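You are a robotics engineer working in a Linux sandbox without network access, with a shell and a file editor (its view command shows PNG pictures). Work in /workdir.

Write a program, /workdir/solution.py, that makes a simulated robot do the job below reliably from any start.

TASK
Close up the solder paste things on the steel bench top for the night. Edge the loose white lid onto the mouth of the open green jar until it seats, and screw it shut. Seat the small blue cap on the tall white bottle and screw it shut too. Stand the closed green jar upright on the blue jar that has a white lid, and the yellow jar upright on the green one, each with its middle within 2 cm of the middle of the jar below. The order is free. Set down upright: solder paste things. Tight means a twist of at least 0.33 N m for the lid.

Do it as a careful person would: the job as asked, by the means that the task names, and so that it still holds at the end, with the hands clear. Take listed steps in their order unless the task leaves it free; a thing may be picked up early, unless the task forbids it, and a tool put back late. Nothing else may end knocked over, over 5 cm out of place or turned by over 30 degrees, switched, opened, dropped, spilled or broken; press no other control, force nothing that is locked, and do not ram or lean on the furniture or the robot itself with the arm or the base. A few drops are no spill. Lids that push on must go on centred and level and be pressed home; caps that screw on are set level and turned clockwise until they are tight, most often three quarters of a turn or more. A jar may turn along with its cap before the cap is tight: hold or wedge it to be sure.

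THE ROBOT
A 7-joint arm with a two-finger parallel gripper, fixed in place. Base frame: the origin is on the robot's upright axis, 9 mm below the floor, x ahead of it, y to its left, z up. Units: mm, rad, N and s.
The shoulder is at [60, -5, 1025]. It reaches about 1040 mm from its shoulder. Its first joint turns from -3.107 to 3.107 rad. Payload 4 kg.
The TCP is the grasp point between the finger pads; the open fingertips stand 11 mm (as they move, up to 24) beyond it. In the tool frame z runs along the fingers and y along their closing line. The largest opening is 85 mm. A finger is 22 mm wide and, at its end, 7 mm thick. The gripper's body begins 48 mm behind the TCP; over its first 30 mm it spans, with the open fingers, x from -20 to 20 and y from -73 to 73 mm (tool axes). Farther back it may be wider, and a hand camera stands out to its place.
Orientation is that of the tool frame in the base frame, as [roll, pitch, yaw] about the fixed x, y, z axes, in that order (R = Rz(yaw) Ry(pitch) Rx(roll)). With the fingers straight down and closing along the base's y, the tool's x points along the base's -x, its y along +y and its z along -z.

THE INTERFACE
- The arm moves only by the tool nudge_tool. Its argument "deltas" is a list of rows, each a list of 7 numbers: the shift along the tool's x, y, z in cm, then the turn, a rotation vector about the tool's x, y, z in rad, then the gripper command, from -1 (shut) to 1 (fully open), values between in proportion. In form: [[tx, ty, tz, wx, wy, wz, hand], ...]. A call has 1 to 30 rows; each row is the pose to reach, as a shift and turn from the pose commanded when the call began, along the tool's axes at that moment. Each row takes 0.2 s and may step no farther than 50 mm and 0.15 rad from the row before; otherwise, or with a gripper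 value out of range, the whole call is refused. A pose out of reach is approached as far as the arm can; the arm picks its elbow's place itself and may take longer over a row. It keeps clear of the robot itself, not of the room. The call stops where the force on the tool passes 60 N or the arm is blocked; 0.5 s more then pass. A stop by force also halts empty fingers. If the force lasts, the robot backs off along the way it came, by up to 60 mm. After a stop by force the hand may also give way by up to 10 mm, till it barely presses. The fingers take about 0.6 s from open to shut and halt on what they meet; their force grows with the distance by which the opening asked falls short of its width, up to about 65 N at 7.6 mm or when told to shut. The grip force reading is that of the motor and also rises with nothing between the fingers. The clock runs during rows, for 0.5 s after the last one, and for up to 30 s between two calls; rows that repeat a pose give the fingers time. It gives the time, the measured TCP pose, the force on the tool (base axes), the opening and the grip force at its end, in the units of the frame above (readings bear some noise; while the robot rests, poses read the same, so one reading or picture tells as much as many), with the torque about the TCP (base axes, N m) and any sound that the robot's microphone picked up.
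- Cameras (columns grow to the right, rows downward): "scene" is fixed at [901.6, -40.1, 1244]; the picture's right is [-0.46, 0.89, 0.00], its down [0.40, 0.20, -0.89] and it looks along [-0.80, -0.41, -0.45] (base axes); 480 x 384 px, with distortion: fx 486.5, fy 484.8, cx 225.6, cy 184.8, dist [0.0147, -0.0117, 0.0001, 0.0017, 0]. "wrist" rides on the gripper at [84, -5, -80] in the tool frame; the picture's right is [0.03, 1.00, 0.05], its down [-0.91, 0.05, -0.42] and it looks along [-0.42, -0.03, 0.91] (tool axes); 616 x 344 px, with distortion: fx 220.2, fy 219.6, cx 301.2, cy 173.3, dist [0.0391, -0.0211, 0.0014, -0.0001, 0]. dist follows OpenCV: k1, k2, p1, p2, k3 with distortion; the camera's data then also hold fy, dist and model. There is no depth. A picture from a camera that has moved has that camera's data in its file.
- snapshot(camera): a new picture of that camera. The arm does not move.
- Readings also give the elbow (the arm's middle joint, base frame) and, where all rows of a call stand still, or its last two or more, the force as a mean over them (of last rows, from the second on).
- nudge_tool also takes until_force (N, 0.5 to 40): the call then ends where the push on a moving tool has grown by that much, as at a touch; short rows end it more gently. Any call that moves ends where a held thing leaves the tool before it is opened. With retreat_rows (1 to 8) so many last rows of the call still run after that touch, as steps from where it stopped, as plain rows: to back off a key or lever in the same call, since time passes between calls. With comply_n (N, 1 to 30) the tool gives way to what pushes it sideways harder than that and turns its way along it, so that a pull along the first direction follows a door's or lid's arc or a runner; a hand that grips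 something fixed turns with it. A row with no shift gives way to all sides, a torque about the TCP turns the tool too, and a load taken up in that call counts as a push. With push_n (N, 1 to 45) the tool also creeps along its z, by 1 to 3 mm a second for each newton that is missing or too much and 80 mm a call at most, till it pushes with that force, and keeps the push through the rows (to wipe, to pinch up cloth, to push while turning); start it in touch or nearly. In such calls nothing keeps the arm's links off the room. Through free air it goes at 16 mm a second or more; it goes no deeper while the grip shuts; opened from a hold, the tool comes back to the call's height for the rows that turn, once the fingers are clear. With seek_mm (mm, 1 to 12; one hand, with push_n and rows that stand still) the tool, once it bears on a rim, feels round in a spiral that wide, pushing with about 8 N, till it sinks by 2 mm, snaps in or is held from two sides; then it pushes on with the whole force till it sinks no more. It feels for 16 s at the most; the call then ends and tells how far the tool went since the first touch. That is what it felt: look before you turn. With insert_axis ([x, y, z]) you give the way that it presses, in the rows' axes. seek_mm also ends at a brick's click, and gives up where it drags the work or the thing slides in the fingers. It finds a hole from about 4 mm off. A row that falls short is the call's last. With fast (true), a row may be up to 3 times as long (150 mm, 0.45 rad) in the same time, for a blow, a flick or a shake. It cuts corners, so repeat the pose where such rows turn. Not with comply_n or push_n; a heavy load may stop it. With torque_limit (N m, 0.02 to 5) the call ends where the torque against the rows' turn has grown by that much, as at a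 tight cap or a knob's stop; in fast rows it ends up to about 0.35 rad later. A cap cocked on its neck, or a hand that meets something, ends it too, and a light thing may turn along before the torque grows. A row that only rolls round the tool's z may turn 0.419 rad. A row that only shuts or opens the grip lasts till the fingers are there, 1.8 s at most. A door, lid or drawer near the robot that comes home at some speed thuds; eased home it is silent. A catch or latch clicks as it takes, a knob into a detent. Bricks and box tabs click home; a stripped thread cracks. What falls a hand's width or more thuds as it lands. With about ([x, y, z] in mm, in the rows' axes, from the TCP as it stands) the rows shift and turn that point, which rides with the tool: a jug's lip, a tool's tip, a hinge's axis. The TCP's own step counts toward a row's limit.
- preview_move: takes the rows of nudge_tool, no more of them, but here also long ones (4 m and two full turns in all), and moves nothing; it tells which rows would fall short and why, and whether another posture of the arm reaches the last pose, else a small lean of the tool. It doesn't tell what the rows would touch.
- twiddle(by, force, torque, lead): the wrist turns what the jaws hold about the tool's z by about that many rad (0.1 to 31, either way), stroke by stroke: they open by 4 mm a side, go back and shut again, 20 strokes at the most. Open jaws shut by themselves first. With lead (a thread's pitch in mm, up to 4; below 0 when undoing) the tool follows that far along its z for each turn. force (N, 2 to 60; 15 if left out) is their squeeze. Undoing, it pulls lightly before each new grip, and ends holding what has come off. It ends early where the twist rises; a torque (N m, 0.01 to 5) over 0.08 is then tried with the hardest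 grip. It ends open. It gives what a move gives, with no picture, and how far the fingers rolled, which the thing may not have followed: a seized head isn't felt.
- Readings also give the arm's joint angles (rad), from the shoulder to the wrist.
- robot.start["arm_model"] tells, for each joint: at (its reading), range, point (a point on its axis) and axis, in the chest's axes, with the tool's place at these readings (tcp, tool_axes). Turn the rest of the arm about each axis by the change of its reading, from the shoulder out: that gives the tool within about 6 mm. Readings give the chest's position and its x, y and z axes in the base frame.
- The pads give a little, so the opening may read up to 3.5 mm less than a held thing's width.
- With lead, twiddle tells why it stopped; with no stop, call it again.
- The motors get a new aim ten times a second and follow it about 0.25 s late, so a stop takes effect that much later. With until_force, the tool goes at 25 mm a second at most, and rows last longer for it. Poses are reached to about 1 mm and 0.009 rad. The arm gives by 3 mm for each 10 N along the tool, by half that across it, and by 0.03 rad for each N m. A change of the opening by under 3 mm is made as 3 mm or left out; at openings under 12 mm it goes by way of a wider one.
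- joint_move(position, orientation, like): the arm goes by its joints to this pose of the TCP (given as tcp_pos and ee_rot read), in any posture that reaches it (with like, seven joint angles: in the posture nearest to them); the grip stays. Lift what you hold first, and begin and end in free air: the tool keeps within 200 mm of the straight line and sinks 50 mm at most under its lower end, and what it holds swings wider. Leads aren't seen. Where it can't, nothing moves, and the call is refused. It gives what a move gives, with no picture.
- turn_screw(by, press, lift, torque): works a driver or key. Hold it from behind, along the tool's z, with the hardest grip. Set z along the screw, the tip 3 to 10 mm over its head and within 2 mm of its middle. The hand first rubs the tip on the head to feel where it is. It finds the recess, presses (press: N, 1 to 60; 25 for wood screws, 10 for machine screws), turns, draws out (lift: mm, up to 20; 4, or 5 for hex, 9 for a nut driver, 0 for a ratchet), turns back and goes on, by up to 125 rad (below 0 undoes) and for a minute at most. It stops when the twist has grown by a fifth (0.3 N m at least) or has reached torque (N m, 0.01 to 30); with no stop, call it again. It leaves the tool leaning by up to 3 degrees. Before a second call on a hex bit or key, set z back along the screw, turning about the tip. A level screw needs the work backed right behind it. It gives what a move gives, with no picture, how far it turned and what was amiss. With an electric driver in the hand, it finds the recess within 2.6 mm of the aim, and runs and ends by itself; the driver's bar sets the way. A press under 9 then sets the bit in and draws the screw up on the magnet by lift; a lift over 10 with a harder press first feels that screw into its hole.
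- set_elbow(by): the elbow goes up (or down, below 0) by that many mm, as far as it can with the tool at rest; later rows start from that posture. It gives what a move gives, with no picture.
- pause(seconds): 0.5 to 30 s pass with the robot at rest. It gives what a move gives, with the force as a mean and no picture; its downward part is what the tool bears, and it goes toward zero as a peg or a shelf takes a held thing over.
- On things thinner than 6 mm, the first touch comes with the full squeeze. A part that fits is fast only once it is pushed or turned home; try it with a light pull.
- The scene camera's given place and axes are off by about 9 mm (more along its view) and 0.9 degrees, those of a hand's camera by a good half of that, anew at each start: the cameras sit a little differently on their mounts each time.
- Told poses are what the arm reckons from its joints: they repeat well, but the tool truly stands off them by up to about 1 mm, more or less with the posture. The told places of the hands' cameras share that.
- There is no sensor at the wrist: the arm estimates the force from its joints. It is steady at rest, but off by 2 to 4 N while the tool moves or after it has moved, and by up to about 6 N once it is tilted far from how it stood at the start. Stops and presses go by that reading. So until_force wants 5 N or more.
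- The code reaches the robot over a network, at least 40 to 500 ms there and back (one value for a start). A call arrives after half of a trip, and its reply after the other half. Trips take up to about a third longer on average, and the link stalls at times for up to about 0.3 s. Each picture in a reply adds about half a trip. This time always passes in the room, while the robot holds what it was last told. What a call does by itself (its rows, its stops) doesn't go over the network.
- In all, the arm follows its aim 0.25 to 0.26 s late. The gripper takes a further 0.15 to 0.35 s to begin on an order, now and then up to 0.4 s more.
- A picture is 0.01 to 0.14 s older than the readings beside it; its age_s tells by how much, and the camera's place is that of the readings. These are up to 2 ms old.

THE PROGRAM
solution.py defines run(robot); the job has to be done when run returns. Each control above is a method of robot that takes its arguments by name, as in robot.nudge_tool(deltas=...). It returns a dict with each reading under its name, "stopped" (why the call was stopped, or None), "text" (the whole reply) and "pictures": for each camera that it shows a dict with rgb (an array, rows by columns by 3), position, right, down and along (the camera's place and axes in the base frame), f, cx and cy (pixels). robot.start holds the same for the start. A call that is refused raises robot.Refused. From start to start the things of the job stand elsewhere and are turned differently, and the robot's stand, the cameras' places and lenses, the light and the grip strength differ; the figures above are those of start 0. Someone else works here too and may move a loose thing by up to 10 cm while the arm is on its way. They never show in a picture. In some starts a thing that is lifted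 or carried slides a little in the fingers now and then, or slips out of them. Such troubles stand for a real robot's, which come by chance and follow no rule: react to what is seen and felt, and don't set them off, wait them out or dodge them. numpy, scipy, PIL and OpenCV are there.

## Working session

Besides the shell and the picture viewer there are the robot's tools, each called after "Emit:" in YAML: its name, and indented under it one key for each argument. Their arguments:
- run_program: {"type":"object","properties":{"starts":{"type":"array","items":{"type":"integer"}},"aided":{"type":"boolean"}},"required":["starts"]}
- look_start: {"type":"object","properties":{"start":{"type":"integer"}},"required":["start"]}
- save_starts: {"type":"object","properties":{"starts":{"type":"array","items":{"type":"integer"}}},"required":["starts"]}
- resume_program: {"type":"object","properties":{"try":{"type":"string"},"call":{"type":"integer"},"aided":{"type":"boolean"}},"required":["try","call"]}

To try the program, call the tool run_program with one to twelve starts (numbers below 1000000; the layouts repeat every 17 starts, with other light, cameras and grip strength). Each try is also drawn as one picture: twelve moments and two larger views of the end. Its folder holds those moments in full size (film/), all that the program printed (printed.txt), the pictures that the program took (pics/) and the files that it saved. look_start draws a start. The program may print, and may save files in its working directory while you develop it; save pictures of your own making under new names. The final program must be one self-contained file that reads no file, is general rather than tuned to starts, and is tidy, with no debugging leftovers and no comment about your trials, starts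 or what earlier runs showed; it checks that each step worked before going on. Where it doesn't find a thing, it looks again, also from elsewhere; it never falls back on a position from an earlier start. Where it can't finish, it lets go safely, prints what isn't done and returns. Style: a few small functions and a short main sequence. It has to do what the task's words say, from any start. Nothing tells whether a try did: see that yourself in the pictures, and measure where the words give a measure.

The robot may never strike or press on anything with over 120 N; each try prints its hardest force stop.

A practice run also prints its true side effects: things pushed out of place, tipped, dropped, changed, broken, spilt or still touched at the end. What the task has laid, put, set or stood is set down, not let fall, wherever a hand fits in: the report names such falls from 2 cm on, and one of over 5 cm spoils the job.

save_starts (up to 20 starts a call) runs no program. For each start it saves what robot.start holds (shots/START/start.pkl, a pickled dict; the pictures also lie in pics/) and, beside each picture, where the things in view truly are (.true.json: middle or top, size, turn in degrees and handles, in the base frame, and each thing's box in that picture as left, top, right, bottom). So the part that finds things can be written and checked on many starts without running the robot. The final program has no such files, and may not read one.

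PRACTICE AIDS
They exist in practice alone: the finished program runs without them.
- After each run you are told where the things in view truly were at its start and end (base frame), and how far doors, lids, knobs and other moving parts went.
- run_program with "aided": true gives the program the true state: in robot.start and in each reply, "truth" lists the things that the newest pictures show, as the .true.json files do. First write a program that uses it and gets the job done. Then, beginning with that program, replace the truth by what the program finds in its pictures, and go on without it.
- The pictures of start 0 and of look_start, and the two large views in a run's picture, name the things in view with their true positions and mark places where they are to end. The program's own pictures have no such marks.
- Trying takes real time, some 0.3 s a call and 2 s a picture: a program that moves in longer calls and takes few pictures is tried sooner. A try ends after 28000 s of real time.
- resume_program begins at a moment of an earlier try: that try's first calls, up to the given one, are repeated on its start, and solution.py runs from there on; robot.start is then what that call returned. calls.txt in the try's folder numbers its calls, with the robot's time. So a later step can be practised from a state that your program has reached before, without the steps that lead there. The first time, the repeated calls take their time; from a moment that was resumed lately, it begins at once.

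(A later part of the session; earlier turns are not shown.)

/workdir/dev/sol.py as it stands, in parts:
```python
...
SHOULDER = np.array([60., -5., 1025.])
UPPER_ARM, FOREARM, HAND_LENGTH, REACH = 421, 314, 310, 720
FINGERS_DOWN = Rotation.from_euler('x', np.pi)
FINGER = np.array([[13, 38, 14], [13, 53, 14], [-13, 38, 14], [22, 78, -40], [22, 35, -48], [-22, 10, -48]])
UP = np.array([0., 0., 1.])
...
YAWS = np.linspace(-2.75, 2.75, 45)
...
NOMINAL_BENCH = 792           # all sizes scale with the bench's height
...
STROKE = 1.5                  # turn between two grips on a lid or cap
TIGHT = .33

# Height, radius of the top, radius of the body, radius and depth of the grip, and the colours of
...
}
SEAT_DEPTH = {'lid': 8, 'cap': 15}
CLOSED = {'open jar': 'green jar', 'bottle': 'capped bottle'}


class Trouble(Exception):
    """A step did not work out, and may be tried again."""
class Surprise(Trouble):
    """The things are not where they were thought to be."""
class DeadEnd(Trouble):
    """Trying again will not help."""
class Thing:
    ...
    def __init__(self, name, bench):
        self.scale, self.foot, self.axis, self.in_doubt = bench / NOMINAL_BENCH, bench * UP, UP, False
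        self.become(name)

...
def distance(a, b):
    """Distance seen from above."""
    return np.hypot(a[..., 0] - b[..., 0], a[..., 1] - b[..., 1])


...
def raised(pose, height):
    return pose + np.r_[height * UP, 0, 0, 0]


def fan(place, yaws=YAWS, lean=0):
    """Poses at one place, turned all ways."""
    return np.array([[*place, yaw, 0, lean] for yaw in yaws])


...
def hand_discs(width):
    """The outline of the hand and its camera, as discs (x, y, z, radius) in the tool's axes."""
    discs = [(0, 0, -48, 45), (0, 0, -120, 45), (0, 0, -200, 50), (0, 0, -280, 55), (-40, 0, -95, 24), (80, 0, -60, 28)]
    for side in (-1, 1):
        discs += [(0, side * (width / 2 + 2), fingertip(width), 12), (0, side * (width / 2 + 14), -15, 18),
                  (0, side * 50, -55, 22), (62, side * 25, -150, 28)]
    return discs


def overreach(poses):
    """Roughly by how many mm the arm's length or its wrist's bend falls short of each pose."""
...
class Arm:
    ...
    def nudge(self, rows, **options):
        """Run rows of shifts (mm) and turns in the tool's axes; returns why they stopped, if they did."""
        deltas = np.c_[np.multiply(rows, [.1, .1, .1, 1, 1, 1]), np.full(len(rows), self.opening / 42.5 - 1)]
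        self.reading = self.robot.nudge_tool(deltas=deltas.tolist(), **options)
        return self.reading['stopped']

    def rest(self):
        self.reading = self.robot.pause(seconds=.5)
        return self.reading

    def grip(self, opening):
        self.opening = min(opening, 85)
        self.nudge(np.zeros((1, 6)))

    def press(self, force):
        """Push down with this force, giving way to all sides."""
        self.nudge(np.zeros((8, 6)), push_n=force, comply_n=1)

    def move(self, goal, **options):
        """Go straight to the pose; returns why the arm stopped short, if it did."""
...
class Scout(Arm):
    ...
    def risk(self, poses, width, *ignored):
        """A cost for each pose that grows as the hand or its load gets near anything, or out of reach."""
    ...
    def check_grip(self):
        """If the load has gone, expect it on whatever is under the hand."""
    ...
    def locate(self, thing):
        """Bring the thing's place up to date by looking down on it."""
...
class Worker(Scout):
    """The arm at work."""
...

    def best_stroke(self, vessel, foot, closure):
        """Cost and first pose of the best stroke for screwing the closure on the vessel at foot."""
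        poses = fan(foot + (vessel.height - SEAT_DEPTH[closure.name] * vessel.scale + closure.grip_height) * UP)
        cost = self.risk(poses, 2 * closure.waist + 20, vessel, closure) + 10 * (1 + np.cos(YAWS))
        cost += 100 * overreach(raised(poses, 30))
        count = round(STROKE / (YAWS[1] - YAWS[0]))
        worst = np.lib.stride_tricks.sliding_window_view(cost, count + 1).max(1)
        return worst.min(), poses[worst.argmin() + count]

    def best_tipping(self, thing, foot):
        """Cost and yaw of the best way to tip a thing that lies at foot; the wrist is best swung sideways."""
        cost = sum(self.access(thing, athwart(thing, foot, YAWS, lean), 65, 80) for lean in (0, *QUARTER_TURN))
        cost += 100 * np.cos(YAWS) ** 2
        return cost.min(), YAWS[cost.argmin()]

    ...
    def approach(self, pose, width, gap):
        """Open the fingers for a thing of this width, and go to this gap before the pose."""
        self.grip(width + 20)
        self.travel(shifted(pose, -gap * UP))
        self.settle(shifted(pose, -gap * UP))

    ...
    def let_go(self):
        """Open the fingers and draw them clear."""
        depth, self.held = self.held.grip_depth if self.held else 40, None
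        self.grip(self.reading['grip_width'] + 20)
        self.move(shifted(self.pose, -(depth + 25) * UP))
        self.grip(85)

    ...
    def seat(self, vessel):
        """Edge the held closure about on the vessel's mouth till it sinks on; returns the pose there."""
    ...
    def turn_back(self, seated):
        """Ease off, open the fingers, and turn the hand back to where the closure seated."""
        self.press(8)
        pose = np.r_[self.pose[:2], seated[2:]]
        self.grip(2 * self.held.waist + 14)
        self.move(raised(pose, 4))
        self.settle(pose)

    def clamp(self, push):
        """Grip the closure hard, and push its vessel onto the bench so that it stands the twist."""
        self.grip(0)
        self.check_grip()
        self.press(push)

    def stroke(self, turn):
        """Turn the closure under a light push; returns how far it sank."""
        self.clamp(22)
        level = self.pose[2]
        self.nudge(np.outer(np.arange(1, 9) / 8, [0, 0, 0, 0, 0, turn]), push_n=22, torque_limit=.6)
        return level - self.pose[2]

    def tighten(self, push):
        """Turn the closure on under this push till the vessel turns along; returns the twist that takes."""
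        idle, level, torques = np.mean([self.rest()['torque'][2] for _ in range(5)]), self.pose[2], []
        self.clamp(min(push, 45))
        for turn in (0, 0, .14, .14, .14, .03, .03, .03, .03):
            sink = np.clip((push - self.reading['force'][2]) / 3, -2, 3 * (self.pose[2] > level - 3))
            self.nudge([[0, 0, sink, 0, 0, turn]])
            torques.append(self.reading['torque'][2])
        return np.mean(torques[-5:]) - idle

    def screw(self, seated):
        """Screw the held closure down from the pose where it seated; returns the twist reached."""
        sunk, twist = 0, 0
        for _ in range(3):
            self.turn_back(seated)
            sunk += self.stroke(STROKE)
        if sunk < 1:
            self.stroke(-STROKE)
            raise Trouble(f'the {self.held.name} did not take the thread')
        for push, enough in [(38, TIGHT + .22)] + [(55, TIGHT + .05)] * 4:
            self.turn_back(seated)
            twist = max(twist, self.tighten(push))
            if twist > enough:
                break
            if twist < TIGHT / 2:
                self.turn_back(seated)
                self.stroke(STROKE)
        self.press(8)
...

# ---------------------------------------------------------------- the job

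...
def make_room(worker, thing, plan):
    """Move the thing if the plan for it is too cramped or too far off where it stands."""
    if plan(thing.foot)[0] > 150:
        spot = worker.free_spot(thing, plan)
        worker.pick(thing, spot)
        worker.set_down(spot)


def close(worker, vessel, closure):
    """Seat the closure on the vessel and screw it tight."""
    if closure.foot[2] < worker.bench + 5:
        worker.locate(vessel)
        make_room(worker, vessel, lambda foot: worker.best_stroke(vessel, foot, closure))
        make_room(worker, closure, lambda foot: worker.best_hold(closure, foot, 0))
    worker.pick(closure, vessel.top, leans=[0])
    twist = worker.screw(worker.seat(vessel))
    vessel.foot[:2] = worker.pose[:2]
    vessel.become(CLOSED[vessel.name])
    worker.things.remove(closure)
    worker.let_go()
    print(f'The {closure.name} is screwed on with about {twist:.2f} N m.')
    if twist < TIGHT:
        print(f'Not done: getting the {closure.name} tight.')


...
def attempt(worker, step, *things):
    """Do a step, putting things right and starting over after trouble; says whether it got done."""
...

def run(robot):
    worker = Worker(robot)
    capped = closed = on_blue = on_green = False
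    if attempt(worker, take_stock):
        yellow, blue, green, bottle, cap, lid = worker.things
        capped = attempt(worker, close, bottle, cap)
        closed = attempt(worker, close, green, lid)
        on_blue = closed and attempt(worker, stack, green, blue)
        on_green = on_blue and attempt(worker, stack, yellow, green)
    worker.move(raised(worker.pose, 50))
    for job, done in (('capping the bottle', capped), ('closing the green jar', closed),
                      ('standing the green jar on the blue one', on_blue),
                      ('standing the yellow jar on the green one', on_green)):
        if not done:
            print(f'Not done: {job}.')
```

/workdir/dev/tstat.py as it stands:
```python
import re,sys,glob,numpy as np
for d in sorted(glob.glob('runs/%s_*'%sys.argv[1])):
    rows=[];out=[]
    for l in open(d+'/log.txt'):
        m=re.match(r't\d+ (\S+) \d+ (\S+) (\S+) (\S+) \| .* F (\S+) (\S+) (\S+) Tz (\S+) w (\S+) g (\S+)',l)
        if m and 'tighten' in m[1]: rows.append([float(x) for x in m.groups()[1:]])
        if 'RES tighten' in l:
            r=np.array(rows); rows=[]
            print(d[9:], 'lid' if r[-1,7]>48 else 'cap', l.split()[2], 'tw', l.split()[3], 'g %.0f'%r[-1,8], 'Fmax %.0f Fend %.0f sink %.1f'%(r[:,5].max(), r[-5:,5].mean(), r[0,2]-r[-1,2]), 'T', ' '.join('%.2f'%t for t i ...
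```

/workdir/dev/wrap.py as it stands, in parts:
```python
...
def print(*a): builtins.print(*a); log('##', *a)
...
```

```bash
cd /workdir; cut -c1-175 runs/021_start48/log.txt; ls runs/021_start48/pics runs/021_start48/film
```

```text
grip t425.7 [586.7, -272.7, 938.5] [3.136, 0.003, -1.726] F [-1.0, 0.7, 0.1] T [-0.09, -0.16, 0.0] w 85.0 g 0.1 q7 -1.138 None []
palm down t429.2 [587.9, -272.4, 879.4] [-3.14, 0.001, -1.726] F [-1.1, -0.4, 2.2] T [0.04, -0.09, -0.1] w 85.0 g 0.0 q7 -1.124 stopped in row 2: the force on the tool changed
       solder paste jar [588.0, -272.0, 885.0] -3.0 0 [847.0, 924.0]
       lid [588.0, -272.0, 920.0] -58.0 0 [912.0, 928.0]
press t431.6 [591.3, -274.8, 879.1] [-3.121, -0.009, -1.726] F [-5.2, 2.7, 40.3] T [0.03, 0.28, -0.07] w 85.0 g 1.3 q7 -1.122 None []
palm t432.4 [591.4, -274.8, 879.0] [-3.118, -0.009, -1.726] F [-6.6, 3.6, 44.7] T [0.02, 0.31, -0.07] w 85.0 g 1.7 q7 -1.122 None []
palm t433.2 [592.0, -275.3, 879.1] [-3.117, -0.009, -1.726] F [-7.3, 3.3, 48.4] T [0.09, 0.33, -0.05] w 85.0 g 1.9 q7 -1.122 None []
palm t434.0 [594.0, -276.4, 878.9] [-3.114, -0.003, -1.86] F [-3.9, 2.2, 49.5] T [0.13, 0.46, 0.01] w 85.0 g 1.4 q7 -1.237 None []
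palm t434.9 [594.0, -276.8, 878.7] [-3.115, 0.0, -2.0] F [-5.4, 2.1, 52.9] T [0.24, 0.31, 0.27] w 85.0 g 1.1 q7 -1.358 None []
palm t435.7 [594.8, -278.4, 878.7] [-3.117, 0.007, -2.136] F [-2.2, -0.5, 51.0] T [0.22, 0.41, 0.4] w 85.0 g 1.4 q7 -1.475 None []
palm t436.5 [594.6, -279.5, 878.8] [-3.115, 0.008, -2.274] F [-1.7, -1.6, 53.8] T [0.46, 0.65, 0.35] w 85.0 g 1.4 q7 -1.593 None []
palm t437.3 [594.4, -279.5, 878.8] [-3.117, 0.01, -2.323] F [-1.8, -1.8, 53.9] T [0.44, 0.65, 0.4] w 85.0 g 2.2 q7 -1.635 None []
palm t438.1 [594.6, -279.5, 878.8] [-3.119, 0.012, -2.374] F [-3.7, -1.4, 54.3] T [0.34, 0.42, 0.35] w 85.8 g 1.4 q7 -1.679 None []
palm t438.9 [594.5, -279.6, 878.8] [-3.117, 0.016, -2.423] F [-3.1, -2.6, 55.2] T [0.43, 0.49, 0.45] w 85.8 g 1.5 q7 -1.721 None []
palm t439.8 [594.5, -279.3, 878.8] [-3.121, 0.02, -2.475] F [-2.5, -2.4, 54.6] T [0.56, 0.5, 0.45] w 85.8 g 1.0 q7 -1.765 None []
       solder paste jar [594.0, -279.0, 885.0] -33.0 0 [847.0, 924.0]
       lid [594.0, -279.0, 919.0] -100.0 0 [911.0, 928.0]
press t442.4 [588.4, -273.9, 879.1] [-3.138, 0.007, -2.485] F [0.0, -1.1, 4.8] T [0.12, -0.08, 0.08] w 85.0 g 0.5 q7 -1.778 None []
move t443.4 [587.5, -272.7, 945.2] [-3.14, -0.005, -2.485] F [-1.0, 0.3, -0.6] T [-0.18, -0.06, -0.08] w 84.7 g 0.1 q7 -1.812 None []
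grip t445.1 [587.7, -272.8, 945.3] [3.139, -0.005, -2.485] F [-1.0, 0.1, 0.6] T [-0.16, -0.08, -0.09] w 58.8 g 40.0 q7 -1.812 None []
move t446.9 [588.5, -272.8, 967.6] [-3.14, -0.002, -1.724] F [-2.0, 0.3, -6.9] T [-0.09, -0.25, -0.03] w 58.8 g 39.9 q7 -1.126 None []
move t447.7 [587.6, -272.3, 969.1] [-3.14, -0.002, -1.726] F [-1.3, 0.7, -7.2] T [-0.1, -0.12, -0.06] w 58.8 g 39.9 q7 -1.129 None []
tips down t449.8 [588.0, -273.4, 945.6] [3.142, -0.002, -1.728] F [-1.4, 0.5, -4.8] T [-0.05, -0.19, 0.05] w 58.8 g 39.7 q7 -1.122 stopped in row 1: the force on the tool chan
press t452.0 [589.4, -273.9, 945.2] [-3.136, -0.007, -1.726] F [-6.4, 3.6, 34.1] T [0.04, 0.51, -0.03] w 59.1 g 39.6 q7 -1.124 None []
tips34 t452.9 [589.6, -274.0, 945.1] [-3.135, -0.007, -1.726] F [-7.1, 4.0, 38.0] T [0.08, 0.55, -0.02] w 59.1 g 40.3 q7 -1.122 None []
tips34 t453.7 [590.0, -274.4, 944.8] [-3.131, -0.007, -1.728] F [-7.2, 3.5, 42.3] T [0.14, 0.57, -0.02] w 59.1 g 39.7 q7 -1.122 None []
tips34 t454.5 [591.4, -277.0, 944.8] [-3.131, -0.007, -1.855] F [-3.3, -0.2, 46.3] T [0.27, 0.86, 0.27] w 59.1 g 39.8 q7 -1.237 None []
tips34 t455.4 [591.2, -279.1, 944.6] [-3.128, -0.005, -2.0] F [-2.6, -2.2, 49.4] T [0.34, 1.05, 0.27] w 59.1 g 39.6 q7 -1.363 None []
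tips34 t456.7 [593.0, -279.8, 945.0] [-3.129, 0.0, -2.138] F [-1.5, 0.6, -1.9] T [-0.02, -0.11, 0.12] w 59.1 g 39.5 q7 -1.485 stopped in row 1: the arm was blocked; the comman
tips34 t457.5 [592.7, -280.7, 944.8] [-3.133, 0.0, -2.283] F [-1.9, -0.7, 3.2] T [0.0, -0.06, 0.09] w 59.1 g 40.1 q7 -1.614 None ['stops so far: 1']
tips34 t458.4 [593.2, -280.6, 944.8] [-3.133, 0.002, -2.325] F [-1.7, -0.8, 6.9] T [0.09, 0.02, 0.1] w 59.1 g 39.7 q7 -1.653 None ['stops so far: 1']
tips34 t459.2 [592.8, -281.1, 944.8] [-3.133, 0.002, -2.373] F [-1.6, -1.9, 9.5] T [0.13, 0.22, 0.1] w 59.1 g 39.9 q7 -1.696 None ['stops so far: 1']
tips34 t460.0 [592.8, -281.4, 944.8] [-3.133, 0.004, -2.428] F [-1.6, -1.2, 15.1] T [0.2, 0.3, 0.19] w 59.1 g 40.2 q7 -1.745 None ['stops so far: 1']
tips34 t460.8 [592.8, -281.9, 944.8] [-3.133, 0.005, -2.473] F [-2.8, -1.3, 19.9] T [0.31, 0.34, 0.11] w 59.1 g 39.3 q7 -1.784 None ['stops so far: 1']
       solder paste jar [593.0, -282.0, 885.0] -33.0 0 [847.0, 924.0]
       lid [593.0, -282.0, 920.0] -100.0 0 [911.0, 928.0]
press t463.5 [592.8, -279.8, 944.7] [-3.136, 0.005, -2.477] F [-1.4, -0.4, -0.2] T [0.07, -0.16, 0.07] w 59.1 g 40.0 q7 -1.789 None ['stops so far: 1']
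move t464.4 [592.6, -280.1, 972.8] [-3.138, 0.001, -2.477] F [-1.4, 0.0, -5.0] T [-0.08, -0.27, 0.1] w 59.1 g 40.3 q7 -1.803 None ['stops so far: 1']
grip t465.5 [592.9, -279.9, 973.4] [-3.137, 0.001, -2.477] F [-2.0, -0.2, -5.6] T [-0.04, -0.32, 0.1] w 59.1 g 39.8 q7 -1.803 None ['stops so far: 1']
move t467.4 [592.6, -280.5, 968.2] [3.138, -0.003, -1.731] F [-1.1, -0.2, -5.6] T [0.12, -0.18, 0.0] w 59.1 g 39.8 q7 -1.122 None ['stops so far: 1']
move t468.2 [593.3, -279.0, 968.7] [3.138, -0.004, -1.723] F [-1.7, 0.0, -5.8] T [0.08, -0.23, 0.03] w 59.1 g 39.9 q7 -1.117 None ['stops so far: 1']
tips down t470.4 [592.8, -280.0, 944.9] [-3.14, 0.001, -1.723] F [-1.0, -0.3, -4.8] T [0.02, -0.05, 0.04] w 59.1 g 39.7 q7 -1.105 stopped in row 1: the force on the tool chang
press t472.6 [594.8, -281.5, 944.7] [-3.133, -0.003, -1.723] F [-5.4, 1.9, 34.1] T [0.16, 0.74, -0.01] w 59.1 g 40.3 q7 -1.105 None ['stops so far: 1']
tips24 t473.5 [594.8, -281.5, 944.7] [-3.131, -0.003, -1.723] F [-7.2, 2.9, 38.0] T [0.16, 0.78, 0.0] w 59.1 g 39.9 q7 -1.105 None ['stops so far: 1']
tips24 t474.3 [594.8, -281.5, 944.7] [-3.131, -0.005, -1.723] F [-8.1, 3.5, 42.2] T [0.17, 0.85, 0.01] w 59.1 g 40.1 q7 -1.105 None ['stops so far: 1']
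tips24 t475.1 [597.3, -284.1, 944.8] [-3.129, -0.007, -1.859] F [-3.2, -0.6, 44.3] T [0.23, 0.81, 0.26] w 59.1 g 39.7 q7 -1.227 None ['stops so far: 1']
tips24 t476.6 [597.5, -286.5, 945.0] [-3.126, -0.005, -1.998] F [-0.9, -0.7, -3.3] T [0.07, 0.02, -0.01] w 59.1 g 40.0 q7 -1.349 stopped in row 1: the arm was blocked; the com
tips24 t477.4 [597.6, -286.7, 945.0] [-3.126, -0.007, -2.141] F [-1.0, -0.3, 2.3] T [-0.06, -0.13, 0.03] w 59.1 g 39.8 q7 -1.482 None ['stops so far: 2']
tips24 t478.2 [597.8, -287.2, 944.9] [-3.129, -0.007, -2.279] F [-1.5, -2.1, 6.8] T [0.27, 0.2, 0.06] w 59.1 g 39.2 q7 -1.607 None ['stops so far: 2']
tips24 t479.0 [597.7, -287.3, 945.0] [-3.128, -0.003, -2.325] F [-2.2, -1.4, 10.2] T [0.36, 0.35, 0.12] w 59.1 g 39.9 q7 -1.646 None ['stops so far: 2']
tips24 t479.9 [597.6, -287.7, 944.9] [-3.128, -0.001, -2.377] F [-2.7, -1.8, 14.9] T [0.39, 0.36, 0.13] w 59.1 g 39.6 q7 -1.693 None ['stops so far: 2']
tips24 t480.7 [597.3, -288.7, 944.9] [-3.128, 0.002, -2.428] F [-3.4, -0.9, 20.7] T [0.26, 0.53, 0.16] w 59.1 g 39.2 q7 -1.738 None ['stops so far: 2']
tips24 t481.5 [597.6, -288.9, 944.9] [-3.128, 0.003, -2.474] F [-4.1, -1.4, 24.0] T [0.4, 0.43, 0.21] w 59.1 g 39.8 q7 -1.778 None ['stops so far: 2']
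       solder paste jar [598.0, -289.0, 885.0] -32.0 0 [847.0, 924.0]
       lid [598.0, -289.0, 920.0] -100.0 0 [911.0, 928.0]
press t484.1 [597.3, -285.8, 945.1] [-3.126, 0.003, -2.477] F [-1.6, -0.3, -0.5] T [0.0, -0.22, 0.06] w 59.1 g 39.8 q7 -1.784 None ['stops so far: 2']
move t485.0 [596.9, -286.4, 970.8] [3.139, -0.003, -2.479] F [-1.2, 0.5, -7.8] T [-0.17, -0.05, 0.13] w 59.1 g 38.9 q7 -1.799 None ['stops so far: 2']
runs/021_start48/film:
00_0s.png
01_23s.png
02_39s.png
03_61s.png
04_129s.png
05_180s.png
06_218s.png
07_258s.png
08_303s.png
09_382s.png
10_440s.png
11_485s.png

runs/021_start48/pics:
261_wrist.json
261_wrist.png
273_wrist.json
273_wrist.png
274_scene.json
274_scene.png
277_wrist.json
277_wrist.png
293_wrist.json
293_wrist.png
294_scene.json
294_scene.png
297_wrist.json
297_wrist.png
313_wrist.json
313_wrist.png
314_scene.json
314_scene.png
```

```bash
cd /workdir; cp dev/sol.py dev/sol_v4.py; python3 - <<'E'
s=open('dev/sol.py').read()
def rep(a,b):
    global s
    assert s.count(a)==1,a
    s=s.replace(a,b)
rep("""TIGHT = .33
""","""TIGHT = .33                   # the twist asked for
SURELY_TIGHT, AMPLE = .42, .55
""")
rep("UPPER_ARM, FOREARM, HAND_LENGTH, REACH = 421, 314, 310, 720\n","UPPER_ARM, FOREARM, HAND_LENGTH, REACH, PALM = 421, 314, 310, 720, 48\n")
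rep("""SEAT_DEPTH = {'lid': 8, 'cap': 15}
""","""SEAT_DEPTH = {'lid': 8, 'cap': 15}
FIRM_REACH = {'lid': 560, 'cap': 700}   # farther out, the arm yields too much for the push that is needed
""")
rep("discs = [(0, 0, -48, 45), (0, 0, -120, 45), (0, 0, -200, 50), (0, 0, -280, 55), (-40, 0, -95, 24), (80, 0, -60, 28)]",
    "discs = [(0, 0, -PALM, 45), (0, 0, -120, 45), (0, 0, -200, 50), (0, 0, -280, 55),\n             (-40, 0, -95, 24), (80, 0, -60, 28)]")
a=s.index("    def best_stroke"); b=s.index("    def best_tipping")
s=s[:a]+'''    def best_turn(self, place, width, *ignored):
        """Cost and first pose of the best clockwise stroke of the hand at this place."""
        poses = fan(place)
        cost = self.risk(poses, width, *ignored) + 10 * (1 + np.cos(YAWS)) + 100 * overreach(raised(poses, 30))
        count = round(STROKE / (YAWS[1] - YAWS[0]))
        worst = np.lib.stride_tricks.sliding_window_view(cost, count + 1).max(1)
        return worst.min(), poses[worst.argmin() + count]

    def best_stroke(self, vessel, foot, closure):
        """Cost and first pose of the best stroke for screwing the closure on the vessel at foot."""
        place = foot + (vessel.height - SEAT_DEPTH[closure.name] * vessel.scale + closure.grip_height) * UP
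        cost, pose = self.best_turn(place, 2 * closure.waist + 20, vessel, closure)
        return cost + 3 * max(distance(foot, SHOULDER) - FIRM_REACH[closure.name], 0), pose

'''+s[b:]
a=s.index("    def clamp"); b=s.index("# ---------------------------------------------------------------- the job")
s=s[:a]+'''    def clamp(self, push):
        """Grip a held closure hard, and push its vessel onto the bench so that it stands the twist."""
        if self.held:
            self.grip(0)
            self.check_grip()
        self.press(push)

    def stroke(self, turn):
        """Turn the closure under a light push; returns how far it sank."""
        self.clamp(22)
        level = self.pose[2]
        self.nudge(np.outer(np.arange(1, 9) / 8, [0, 0, 0, 0, 0, turn]), push_n=22, torque_limit=.6)
        return level - self.pose[2]

    def tighten(self):
        """Turn on under a growing push, till the twist is ample or something gives; returns the twist."""
        idle, level, twists = np.mean([self.rest()['torque'][2] for _ in range(5)]), self.pose[2], [0, 0]
        self.clamp(30)
        for push in (30, 30, 30, 30, 35, 40, 45, 45, 55, 55, 55, 55, 55, 55):
            if push <= 45:
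                stopped = self.nudge([[0, 0, 0, 0, 0, .1]] * 2, push_n=push)
            else:
                stopped = self.nudge([[0, 0, min((push - self.reading['force'][2]) / 3, 3), 0, 0, .1]])
            twists = sorted([*twists, self.reading['torque'][2] - idle])[-3:]
            if stopped or np.mean(twists) > AMPLE or self.pose[2] < level - 4:
                break
        self.press(8)
        return np.mean(twists)

    def screw(self, seated):
        """Screw the held closure down from the pose where it seated; returns the twist reached."""
        sunk, twist = 0, 0
        for _ in range(3):
            self.turn_back(seated)
            sunk += self.stroke(STROKE)
        if sunk < 1:
            self.stroke(-STROKE)
            raise Trouble(f'the {self.held.name} did not take the thread')
        for _ in range(3):
            if twist < SURELY_TIGHT:
                self.turn_back(seated)
                twist = max(twist, self.tighten())
        return twist

    def wring(self, jar):
        """Tighten the jar's lid with the palm, which passes on more push than the pads; returns the twist."""
        cost, pose = self.best_turn(jar.top - PALM * UP, 85, jar)
        if cost > 400:
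            return 0
        self.approach(pose, 85, 75)
        self.move(raised(pose, -10), until_force=8)
        twist = self.tighten() if abs(self.pose[2] - pose[2]) < 6 else 0
        jar.foot[:2] = self.pose[:2]
        self.move(raised(self.pose, 80))
        return twist


'''+s[b:]
rep('''    worker.let_go()
    print(f'The {closure.name} is screwed''','''    worker.let_go()
    if closure.name == 'lid' and twist < SURELY_TIGHT:
        twist = max(twist, worker.wring(vessel))
    print(f'The {closure.name} is screwed''')
open('dev/sol.py','w').write(s)
E
grep -n "def close" -A22 dev/sol.py
```

```text
799:def close(worker, vessel, closure):
800-    """Seat the closure on the vessel and screw it tight."""
801-    if closure.foot[2] < worker.bench + 5:
802-        worker.locate(vessel)
803-        make_room(worker, vessel, lambda foot: worker.best_stroke(vessel, foot, closure))
804-        make_room(worker, closure, lambda foot: worker.best_hold(closure, foot, 0))
805-    worker.pick(closure, vessel.top, leans=[0])
806-    twist = worker.screw(worker.seat(vessel))
807-    vessel.foot[:2] = worker.pose[:2]
808-    vessel.become(CLOSED[vessel.name])
809-    worker.things.remove(closure)
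810-    worker.let_go()
811-    if closure.name == 'lid' and twist < SURELY_TIGHT:
812-        twist = max(twist, worker.wring(vessel))
813-    print(f'The {closure.name} is screwed on with about {twist:.2f} N m.')
814-    if twist < TIGHT:
815-        print(f'Not done: getting the {closure.name} tight.')
816-
817-
818-def stack(worker, upper, lower):
819-    """Stand one jar on another; from then on the two count as one thing."""
820-    worker.pick(upper, lower.top)
821-    worker.locate(lower)
```

```bash
cd /workdir; python3 - <<'E'
s=open('dev/sol.py').read()
def rep(a,b):
    global s
    assert s.count(a)==1,a
    s=s.replace(a,b)
rep('''                break
        self.press(8)
        return np.mean(twists)
''','''                break
        return np.mean(twists)
''')
rep('''                twist = max(twist, self.tighten())
        return twist
''','''                twist = max(twist, self.tighten())
        self.press(8)
        return twist
''')
a=s.index("    def wring"); b=s.index("# ---------------------------------------------------------------- the job")
s=s[:a]+'''    def wring(self, jar):
        """Tighten the jar's lid with the palm, which passes on more push than the pads; returns the twist."""
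        cost, pose = self.best_wring(jar, jar.foot)
        if cost > 400:
            raise DeadEnd(f'there is no room for the open hand round the {jar.name}')
        self.approach(pose, 85, 75)
        if not self.move(raised(pose, -10), until_force=8) or self.pose[2] > pose[2] + 6:
            raise Surprise(f'the palm did not come to rest on the {jar.name}')
        twist = self.tighten()
        self.press(8)
        jar.foot[:2] = self.pose[:2]
        self.let_go()
        return twist


'''+s[b:]
rep('''    def best_tipping(''','''    def best_wring(self, jar, foot):
        """Cost and first pose of the best stroke with the palm on the jar at foot."""
        return self.best_turn(foot + (jar.height - PALM) * UP, 85, jar)

    def best_tipping(''')
rep("depth, self.held = self.held.grip_depth if self.held else 40, None","depth, self.held = self.held.grip_depth if self.held else PALM, None")
rep('''    twist = worker.screw(worker.seat(vessel))
''','''    vessel.twist = worker.screw(worker.seat(vessel))
''')
rep('''    if closure.name == 'lid' and twist < SURELY_TIGHT:
        twist = max(twist, worker.wring(vessel))
    print(f'The {closure.name} is screwed on with about {twist:.2f} N m.')
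    if twist < TIGHT:
        print(f'Not done: getting the {closure.name} tight.')
''','''    print(f'The {closure.name} is screwed on with about {vessel.twist:.2f} N m.')


def retighten(worker, jar):
    """Tighten the jar's lid further than the fingers could."""
    make_room(worker, jar, lambda foot: worker.best_wring(jar, foot))
    worker.locate(jar)
    jar.twist = max(jar.twist, worker.wring(jar))
    print(f'The lid is tightened to about {jar.twist:.2f} N m.')
''')
rep('''        self.scale, self.foot, self.axis, self.in_doubt = bench / NOMINAL_BENCH, bench * UP, UP, False
''','''        self.scale, self.foot, self.axis = bench / NOMINAL_BENCH, bench * UP, UP
        self.in_doubt, self.twist = False, 0
''')
a=s.index("def run(robot)")
s=s[:a]+'''def run(robot):
    worker = Worker(robot)
    cap_tight = lid_tight = on_blue = on_green = False
    if attempt(worker, take_stock):
        yellow, blue, green, bottle, cap, lid = worker.things
        cap_tight = attempt(worker, close, bottle, cap) and bottle.twist >= TIGHT
        closed = attempt(worker, close, green, lid)
        if closed and green.twist < SURELY_TIGHT:
            attempt(worker, retighten, green)
        lid_tight = green.twist >= TIGHT
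        on_blue = closed and attempt(worker, stack, green, blue)
        on_green = on_blue and attempt(worker, stack, yellow, green)
    worker.move(raised(worker.pose, 50))
    for job, done in (('screwing the bottle tight shut', cap_tight), ('screwing the green jar tight shut', lid_tight),
                      ('standing the green jar on the blue one', on_blue),
                      ('standing the yellow jar on the green one', on_green)):
        if not done:
            print(f'Not done: {job}.')
'''
open('dev/sol.py','w').write(s)
E
awk 'length>120' dev/sol.py; python3 -c "import ast;ast.parse(open('/workdir/dev/sol.py').read())"; cat dev/sol.py dev/wrap.py > solution.py; sed -i "s/l.split()\[2\], 'tw', l.split()\[3\]/'reach %.0f'%np.hypot(r[0,0]-60,r[0,1]+5), 'tw', l.split()[-1]/" dev/tstat.py
```

```text
(no output)
```

Emit:
run_program:
  starts: [48,38,22,37,17,42]
  aided: true

```text
start 48: the program ran to its end; ended at 582 s after 333 calls; force stops 0; side effects: none; picture: runs/022_start48/film.png
truly, at the start (base frame, mm): solder paste jar middle [585.0, -272.0, 885.0], turned -3.0 degrees; alcohol bottle middle [268.0, -355.0, 955.0], turned 32.0 degrees; solder paste jar middle [565.0, -99.0, 885.0], turned -143.0 degrees; solder paste jar middle [666.0, -1.0, 885.0], turned 28.0 degrees; lid middle [337.0, -256.0, 859.0], turned 2.0 degrees; lid middle [482.0, -329.0, 855.0], turned 103.0 degrees; viscometer spindle middle [596.0, -562.0, 1111.0], turned to 0.0 degrees (shut 0.0, open 360.0); lid middle [565.0, -99.0, 920.0], turned -143.0 degrees; viscometer power switch middle [523.0, -493.0, 896.0], turned to 0.0 degrees (shut 0.0, open 90.0); viscometer head middle [632.0, -600.0, 1213.0], slid to 0.0 (shut 0.0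, open 60.0)
truly, at the end (base frame, mm): solder paste jar middle [565.0, -99.0, 966.0], turned 161.0 degrees; alcohol bottle middle [267.0, -355.0, 955.0], turned -3.0 degrees; solder paste jar middle [565.0, -99.0, 885.0], turned -143.0 degrees; solder paste jar middle [565.0, -99.0, 1047.0], turned -40.0 degrees; lid middle [565.0, -99.0, 1081.0], turned -40.0 degrees; lid middle [565.0, -99.0, 1000.0], turned 93.0 degrees; lid middle [565.0, -99.0, 919.0], turned -143.0 degrees; paste mixer start button middle [726.0, -213.0, 902.0], slid to -0.0 (shut 0.0, open 4.0); paste mixer time dial middle [794.0, -130.0, 896.0], turned to 0.0 degrees (shut 0.0, open 180.0); paste mixer lid middle [906.0, -237.0, 1071.0], turned to -0.0 degrees (shut 0.0, open 85.0); paste mixer power switch middle [868.0, -53.0, 896.0], turned to 0.0 degrees (shut 0.0, open 90.0)
truly, parts that move: viscometer spindle turns from 0 (shut) to 360 (open) degrees: 0 at the start, 0 to 0 on the way, 0 at the end; viscometer power switch turns from 0 (shut) to 90 (open) degrees: 0 at the start, 0 to 0 on the way, 0 at the end; viscometer head slides from 0 (shut) to 60 (open) mm: 0 at the start, 0 to 0 on the way, 0 at the end; paste mixer start button slides from 0 (shut) to 4 (open) mm: -0 at the start, -0 to -0 on the way, -0 at the end; paste mixer time dial turns from 0 (shut) to 180 (open) degrees: 0 at the start, 0 to 0 on the way, 0 at the end; paste mixer lid turns from 0 (shut) to 85 (open) degrees: -0 at the start, -0 to -0 on the way, -0 at the end; spatulas drawer slides from 0 (shut) to 388 (open) mm: 0 at the start, 0 to 0 on the way, 0 at the end; paste mixer power switch turns from 0 (shut) to 90 (open) degrees: 0 at the start, 0 to 0 on the way, 0 at the end
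The cap is screwed on with about 0.49 N m.
The lid is screwed on with about 0.32 N m.
The lid is tightened to about 0.49 N m.
The green jar stands on the blue jar, 1 mm off its middle.
The yellow jar stands on the green jar, 1 mm off its middle.

start 38: the program ran to its end; ended at 738 s after 464 calls; force stops 0; side effects: none; picture: runs/022_start38/film.png
truly, at the start (base frame, mm): solder paste jar middle [344.0, -590.0, 767.0], turned -136.0 degrees; alcohol bottle middle [144.0, -668.0, 828.0], turned 40.0 degrees; solder paste jar middle [390.0, -484.0, 767.0], turned 150.0 degrees; solder paste jar middle [504.0, -516.0, 767.0], turned -9.0 degrees; viscometer spindle middle [-23.0, -741.0, 963.0], turned to 0.0 degrees (shut 0.0, open 360.0); viscometer head middle [-29.0, -786.0, 1051.0], slid to 0.0 (shut 0.0, open 52.0); lid middle [150.0, -414.0, 744.0], turned -53.0 degrees
truly, at the end (base frame, mm): solder paste jar middle [395.0, -479.0, 837.0], turned -73.0 degrees; alcohol bottle middle [144.0, -669.0, 828.0], turned -50.0 degrees; solder paste jar middle [391.0, -486.0, 767.0], turned 150.0 degrees; solder paste jar middle [395.0, -479.0, 907.0], turned -72.0 degrees; lid middle [395.0, -479.0, 937.0], turned -72.0 degrees; lid middle [391.0, -486.0, 797.0], turned 150.0 degrees; paste mixer power switch middle [470.0, -655.0, 777.0], turned to 0.0 degrees (shut 0.0, open 90.0); paste mixer lid middle [365.0, -780.0, 928.0], turned to -0.0 degrees (shut 0.0, open 85.0); paste mixer time dial middle [378.0, -646.0, 777.0], turned to 0.0 degrees (shut 0.0, open 180.0); paste mixer start button middle [285.0, -643.0, 782.0], slid to -0.0 (shut 0.0, open 4.0); lid middle [144.0, -669.0, 914.0], turned 43.0 degrees
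truly, parts that move: viscometer spindle turns from 0 (shut) to 360 (open) degrees: 0 at the start, 0 to 0 on the way, 0 at the end; viscometer head slides from 0 (shut) to 52 (open) mm: 0 at the start, 0 to 0 on the way, 0 at the end; paste mixer time dial turns from 0 (shut) to 180 (open) degrees: 0 at the start, 0 to 0 on the way, 0 at the end; paste mixer power switch turns from 0 (shut) to 90 (open) degrees: 0 at the start, 0 to 0 on the way, 0 at the end; paste mixer lid turns from 0 (shut) to 85 (open) degrees: -0 at the start, -0 to -0 on the way, -0 at the end; spatulas drawer slides from 0 (shut) to 337 (open) mm: 0 at the start, 0 to 0 on the way, 0 at the end; viscometer power switch turns from 0 (shut) to 90 (open) degrees: 0 at the start, 0 to 0 on the way, 0 at the end; paste mixer start button slides from 0 (shut) to 4 (open) mm: -0 at the start, -0 to -0 on the way, -0 at the end
The cap is screwed on with about 0.47 N m.
The lid is screwed on with about 0.41 N m.
The lid is tightened to about 0.41 N m.
The green jar stands on the blue jar, 8 mm off its middle.
The yellow jar stands on the green jar, 1 mm off its middle.

start 22: the program ran to its end; ended at 664 s after 312 calls; force stops 0; side effects: none; picture: runs/022_start22/film.png
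truly, at the start (base frame, mm): solder paste jar middle [283.0, -563.0, 805.0], turned -114.0 degrees; alcohol bottle middle [-16.0, -560.0, 867.0], turned 2.0 degrees; solder paste jar middle [315.0, -457.0, 805.0], turned 159.0 degrees; solder paste jar middle [436.0, -436.0, 805.0], turned 10.0 degrees; lid middle [315.0, -457.0, 835.0], turned 159.0 degrees; lid middle [436.0, -436.0, 835.0], turned 10.0 degrees; lid middle [42.0, -426.0, 781.0], turned -12.0 degrees
truly, at the end (base frame, mm): solder paste jar middle [315.0, -458.0, 877.0], turned 37.0 degrees; alcohol bottle middle [-17.0, -558.0, 867.0], turned -25.0 degrees; solder paste jar middle [315.0, -457.0, 805.0], turned 159.0 degrees; solder paste jar middle [315.0, -458.0, 949.0], turned -87.0 degrees; lid middle [315.0, -458.0, 980.0], turned -87.0 degrees; paste mixer start button middle [403.0, -619.0, 820.0], slid to -0.0 (shut 0.0, open 4.0); paste mixer lid middle [508.0, -744.0, 971.0], turned to -0.0 degrees (shut 0.0, open 85.0); paste mixer time dial middle [498.0, -605.0, 814.0], turned to -0.0 degrees (shut 0.0, open 180.0); paste mixer power switch middle [593.0, -599.0, 814.0], turned to 0.0 degrees (shut 0.0, open 90.0); viscometer spindle middle [106.0, -772.0, 1007.0], turned to 0.0 degrees (shut 0.0, open 360.0); viscometer head middle [107.0, -819.0, 1099.0], slid to 0.0 (shut 0.0, open 54.0); lid middle [-17.0, -558.0, 957.0], turned 127.0 degrees
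truly, parts that move: viscometer spindle turns from 0 (shut) to 360 (open) degrees: 0 at the start, 0 to 0 on the way, 0 at the end; viscometer head slides from 0 (shut) to 54 (open) mm: 0 at the start, 0 to 0 on the way, 0 at the end; viscometer power switch turns from 0 (shut) to 90 (open) degrees: 0 at the start, 0 to 0 on the way, 0 at the end; paste mixer start button slides from 0 (shut) to 4 (open) mm: -0 at the start, -0 to -0 on the way, -0 at the end; paste mixer time dial turns from 0 (shut) to 180 (open) degrees: -0 at the start, -0 to -0 on the way, -0 at the end; paste mixer lid turns from 0 (shut) to 85 (open) degrees: -0 at the start, -0 to -0 on the way, -0 at the end; spatulas drawer slides from 0 (shut) to 348 (open) mm: 0 at the start, 0 to 0 on the way, 0 at the end; tension gauge power switch turns from 0 (shut) to 90 (open) degrees: 0 at the start, 0 to 0 on the way, 0 at the end
The cap is screwed on with about 0.58 N m.
The lid is screwed on with about 0.42 N m.
The green jar stands on the blue jar, 0 mm off its middle.
The yellow jar stands on the green jar, 0 mm off its middle.

start 37: the program ran to its end; ended at 679 s after 376 calls; force stops 0; side effects: none; picture: runs/022_start37/film.png
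truly, at the start (base frame, mm): solder paste jar middle [549.0, -444.0, 854.0], turned -145.0 degrees; alcohol bottle middle [234.0, -374.0, 921.0], turned 39.0 degrees; solder paste jar middle [559.0, -156.0, 854.0], turned -161.0 degrees; solder paste jar middle [646.0, -58.0, 854.0], turned 61.0 degrees; lid middle [355.0, -315.0, 828.0], turned 0.0 degrees
truly, at the end (base frame, mm): solder paste jar middle [560.0, -156.0, 932.0], turned -59.0 degrees; alcohol bottle middle [233.0, -375.0, 921.0], turned -2.0 degrees; solder paste jar middle [559.0, -156.0, 854.0], turned -161.0 degrees; solder paste jar middle [560.0, -156.0, 1009.0], turned -23.0 degrees; lid middle [560.0, -156.0, 1042.0], turned -23.0 degrees; lid middle [560.0, -156.0, 965.0], turned -7.0 degrees; lid middle [559.0, -156.0, 887.0], turned -161.0 degrees; paste mixer start button middle [729.0, -238.0, 871.0], slid to -0.0 (shut 0.0, open 4.0); paste mixer lid middle [904.0, -260.0, 1032.0], turned to -0.0 degrees (shut 0.0, open 85.0); paste mixer time dial middle [795.0, -158.0, 864.0], turned to -0.0 degrees (shut 0.0, open 180.0); paste mixer power switch middle [865.0, -83.0, 864.0], turned to 0.0 degrees (shut 0.0, open 90.0); viscometer spindle middle [607.0, -574.0, 1071.0], turned to 0.0 degrees (shut 0.0, open 360.0)
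truly, parts that move: viscometer spindle turns from 0 (shut) to 360 (open) degrees: 0 at the start, 0 to 0 on the way, 0 at the end; viscometer head slides from 0 (shut) to 58 (open) mm: 0 at the start, 0 to 0 on the way, 0 at the end; viscometer power switch turns from 0 (shut) to 90 (open) degrees: 0 at the start, 0 to 0 on the way, 0 at the end; paste mixer start button slides from 0 (shut) to 4 (open) mm: -0 at the start, -0 to -0 on the way, -0 at the end; paste mixer time dial turns from 0 (shut) to 180 (open) degrees: -0 at the start, -0 to -0 on the way, -0 at the end; spatulas drawer slides from 0 (shut) to 374 (open) mm: 0 at the start, 0 to 0 on the way, 0 at the end; paste mixer power switch turns from 0 (shut) to 90 (open) degrees: 0 at the start, 0 to 0 on the way, 0 at the end; paste mixer lid turns from 0 (shut) to 85 (open) degrees: -0 at the start, -0 to -0 on the way, -0 at the end
The cap is screwed on with about 0.59 N m.
The lid is screwed on with about 0.36 N m.
The lid is tightened to about 0.38 N m.
Trouble: the green jar is not in the fingers.
The green jar stands on the blue jar, 1 mm off its middle.
The yellow jar stands on the green jar, 0 mm off its middle.

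start 17: the program ran to its end; ended at 670 s after 415 calls; force stops 0; side effects: none; picture: runs/022_start17/film.png
truly, at the start (base frame, mm): solder paste jar middle [340.0, -525.0, 792.0], turned -172.0 degrees; alcohol bottle middle [17.0, -586.0, 853.0], turned 75.0 degrees; solder paste jar middle [429.0, -358.0, 792.0], turned 160.0 degrees; solder paste jar middle [542.0, -359.0, 792.0], turned -2.0 degrees; lid middle [174.0, -348.0, 768.0], turned 26.0 degrees; viscometer spindle middle [114.0, -748.0, 989.0], turned to 0.0 degrees (shut 0.0, open 360.0); lid middle [215.0, -458.0, 765.0], turned -28.0 degrees; viscometer head middle [116.0, -794.0, 1079.0], slid to 0.0 (shut 0.0, open 52.0)
truly, at the end (base frame, mm): solder paste jar middle [429.0, -359.0, 862.0], turned 124.0 degrees; alcohol bottle middle [14.0, -586.0, 853.0], turned 22.0 degrees; solder paste jar middle [429.0, -358.0, 792.0], turned 160.0 degrees; solder paste jar middle [428.0, -360.0, 933.0], turned -78.0 degrees; lid middle [428.0, -360.0, 963.0], turned -78.0 degrees; lid middle [429.0, -359.0, 892.0], turned 113.0 degrees; lid middle [429.0, -358.0, 822.0], turned 160.0 degrees; paste mixer time dial middle [494.0, -578.0, 801.0], turned to 0.0 degrees (shut 0.0, open 180.0); paste mixer power switch middle [587.0, -570.0, 801.0], turned to 0.0 degrees (shut 0.0, open 90.0); paste mixer lid middle [506.0, -714.0, 954.0], turned to -0.0 degrees (shut 0.0, open 85.0); paste mixer start button middle [401.0, -593.0, 807.0], slid to -0.0 (shut 0.0, open 4.0)
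truly, parts that move: viscometer spindle turns from 0 (shut) to 360 (open) degrees: 0 at the start, 0 to 0 on the way, 0 at the end; viscometer head slides from 0 (shut) to 52 (open) mm: 0 at the start, 0 to 0 on the way, 0 at the end; viscometer power switch turns from 0 (shut) to 90 (open) degrees: 0 at the start, 0 to 0 on the way, 0 at the end; paste mixer start button slides from 0 (shut) to 4 (open) mm: -0 at the start, -0 to -0 on the way, -0 at the end; paste mixer lid turns from 0 (shut) to 85 (open) degrees: -0 at the start, -0 to -0 on the way, -0 at the end; paste mixer time dial turns from 0 (shut) to 180 (open) degrees: 0 at the start, 0 to 0 on the way, 0 at the end; paste mixer power switch turns from 0 (shut) to 90 (open) degrees: 0 at the start, 0 to 0 on the way, 0 at the end; spatulas drawer slides from 0 (shut) to 340 (open) mm: 0 at the start, 0 to 0 on the way, 0 at the end
The cap is screwed on with about 0.61 N m.
Trouble: the lid did not seat.
The lid is screwed on with about 0.45 N m.
The green jar stands on the blue jar, 1 mm off its middle.
Trouble: the yellow jar is not in the fingers.
The yellow jar stands on the green jar, 1 mm off its middle.

start 42: the program ran to its end; ended at 583 s after 298 calls; force stops 0; side effects: none; picture: runs/022_start42/film.png
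truly, at the start (base frame, mm): solder paste jar middle [274.0, -588.0, 775.0], turned -155.0 degrees; alcohol bottle middle [35.0, -526.0, 836.0], turned -20.0 degrees; solder paste jar middle [373.0, -522.0, 775.0], turned 151.0 degrees; solder paste jar middle [502.0, -526.0, 775.0], turned 3.0 degrees; lid middle [373.0, -522.0, 805.0], turned 151.0 degrees; lid middle [502.0, -526.0, 805.0], turned 3.0 degrees
truly, at the end (base frame, mm): solder paste jar middle [373.0, -521.0, 846.0], turned -174.0 degrees; alcohol bottle middle [33.0, -528.0, 836.0], turned -67.0 degrees; solder paste jar middle [373.0, -522.0, 775.0], turned 151.0 degrees; solder paste jar middle [374.0, -520.0, 916.0], turned -70.0 degrees; lid middle [374.0, -520.0, 946.0], turned -70.0 degrees; lid middle [373.0, -521.0, 876.0], turned 49.0 degrees; lid middle [373.0, -522.0, 805.0], turned 151.0 degrees; paste mixer power switch middle [461.0, -685.0, 785.0], turned to 0.0 degrees (shut 0.0, open 90.0); paste mixer time dial middle [367.0, -681.0, 785.0], turned to 0.0 degrees (shut 0.0, open 180.0); paste mixer lid middle [361.0, -817.0, 937.0], turned to -0.0 degrees (shut 0.0, open 85.0); paste mixer start button middle [273.0, -684.0, 790.0], slid to -0.0 (shut 0.0, open 4.0); lid middle [33.0, -528.0, 924.0], turned 159.0 degrees
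truly, parts that move: viscometer spindle turns from 0 (shut) to 360 (open) degrees: 0 at the start, 0 to 0 on the way, 0 at the end; viscometer head slides from 0 (shut) to 52 (open) mm: 0 at the start, 0 to 0 on the way, 0 at the end; paste mixer start button slides from 0 (shut) to 4 (open) mm: -0 at the start, -0 to -0 on the way, -0 at the end; paste mixer time dial turns from 0 (shut) to 180 (open) degrees: 0 at the start, 0 to 0 on the way, 0 at the end; paste mixer power switch turns from 0 (shut) to 90 (open) degrees: 0 at the start, 0 to 0 on the way, 0 at the end; paste mixer lid turns from 0 (shut) to 85 (open) degrees: -0 at the start, -0 to -0 on the way, -0 at the end; spatulas drawer slides from 0 (shut) to 340 (open) mm: 0 at the start, 0 to 0 on the way, 0 at the end; viscometer power switch turns from 0 (shut) to 90 (open) degrees: 0 at the start, 0 to 0 on the way, 0 at the end
The cap is screwed on with about 0.58 N m.
The lid is screwed on with about 0.55 N m.
The green jar stands on the blue jar, 0 mm off its middle.
The yellow jar stands on the green jar, 1 mm off its middle.
```

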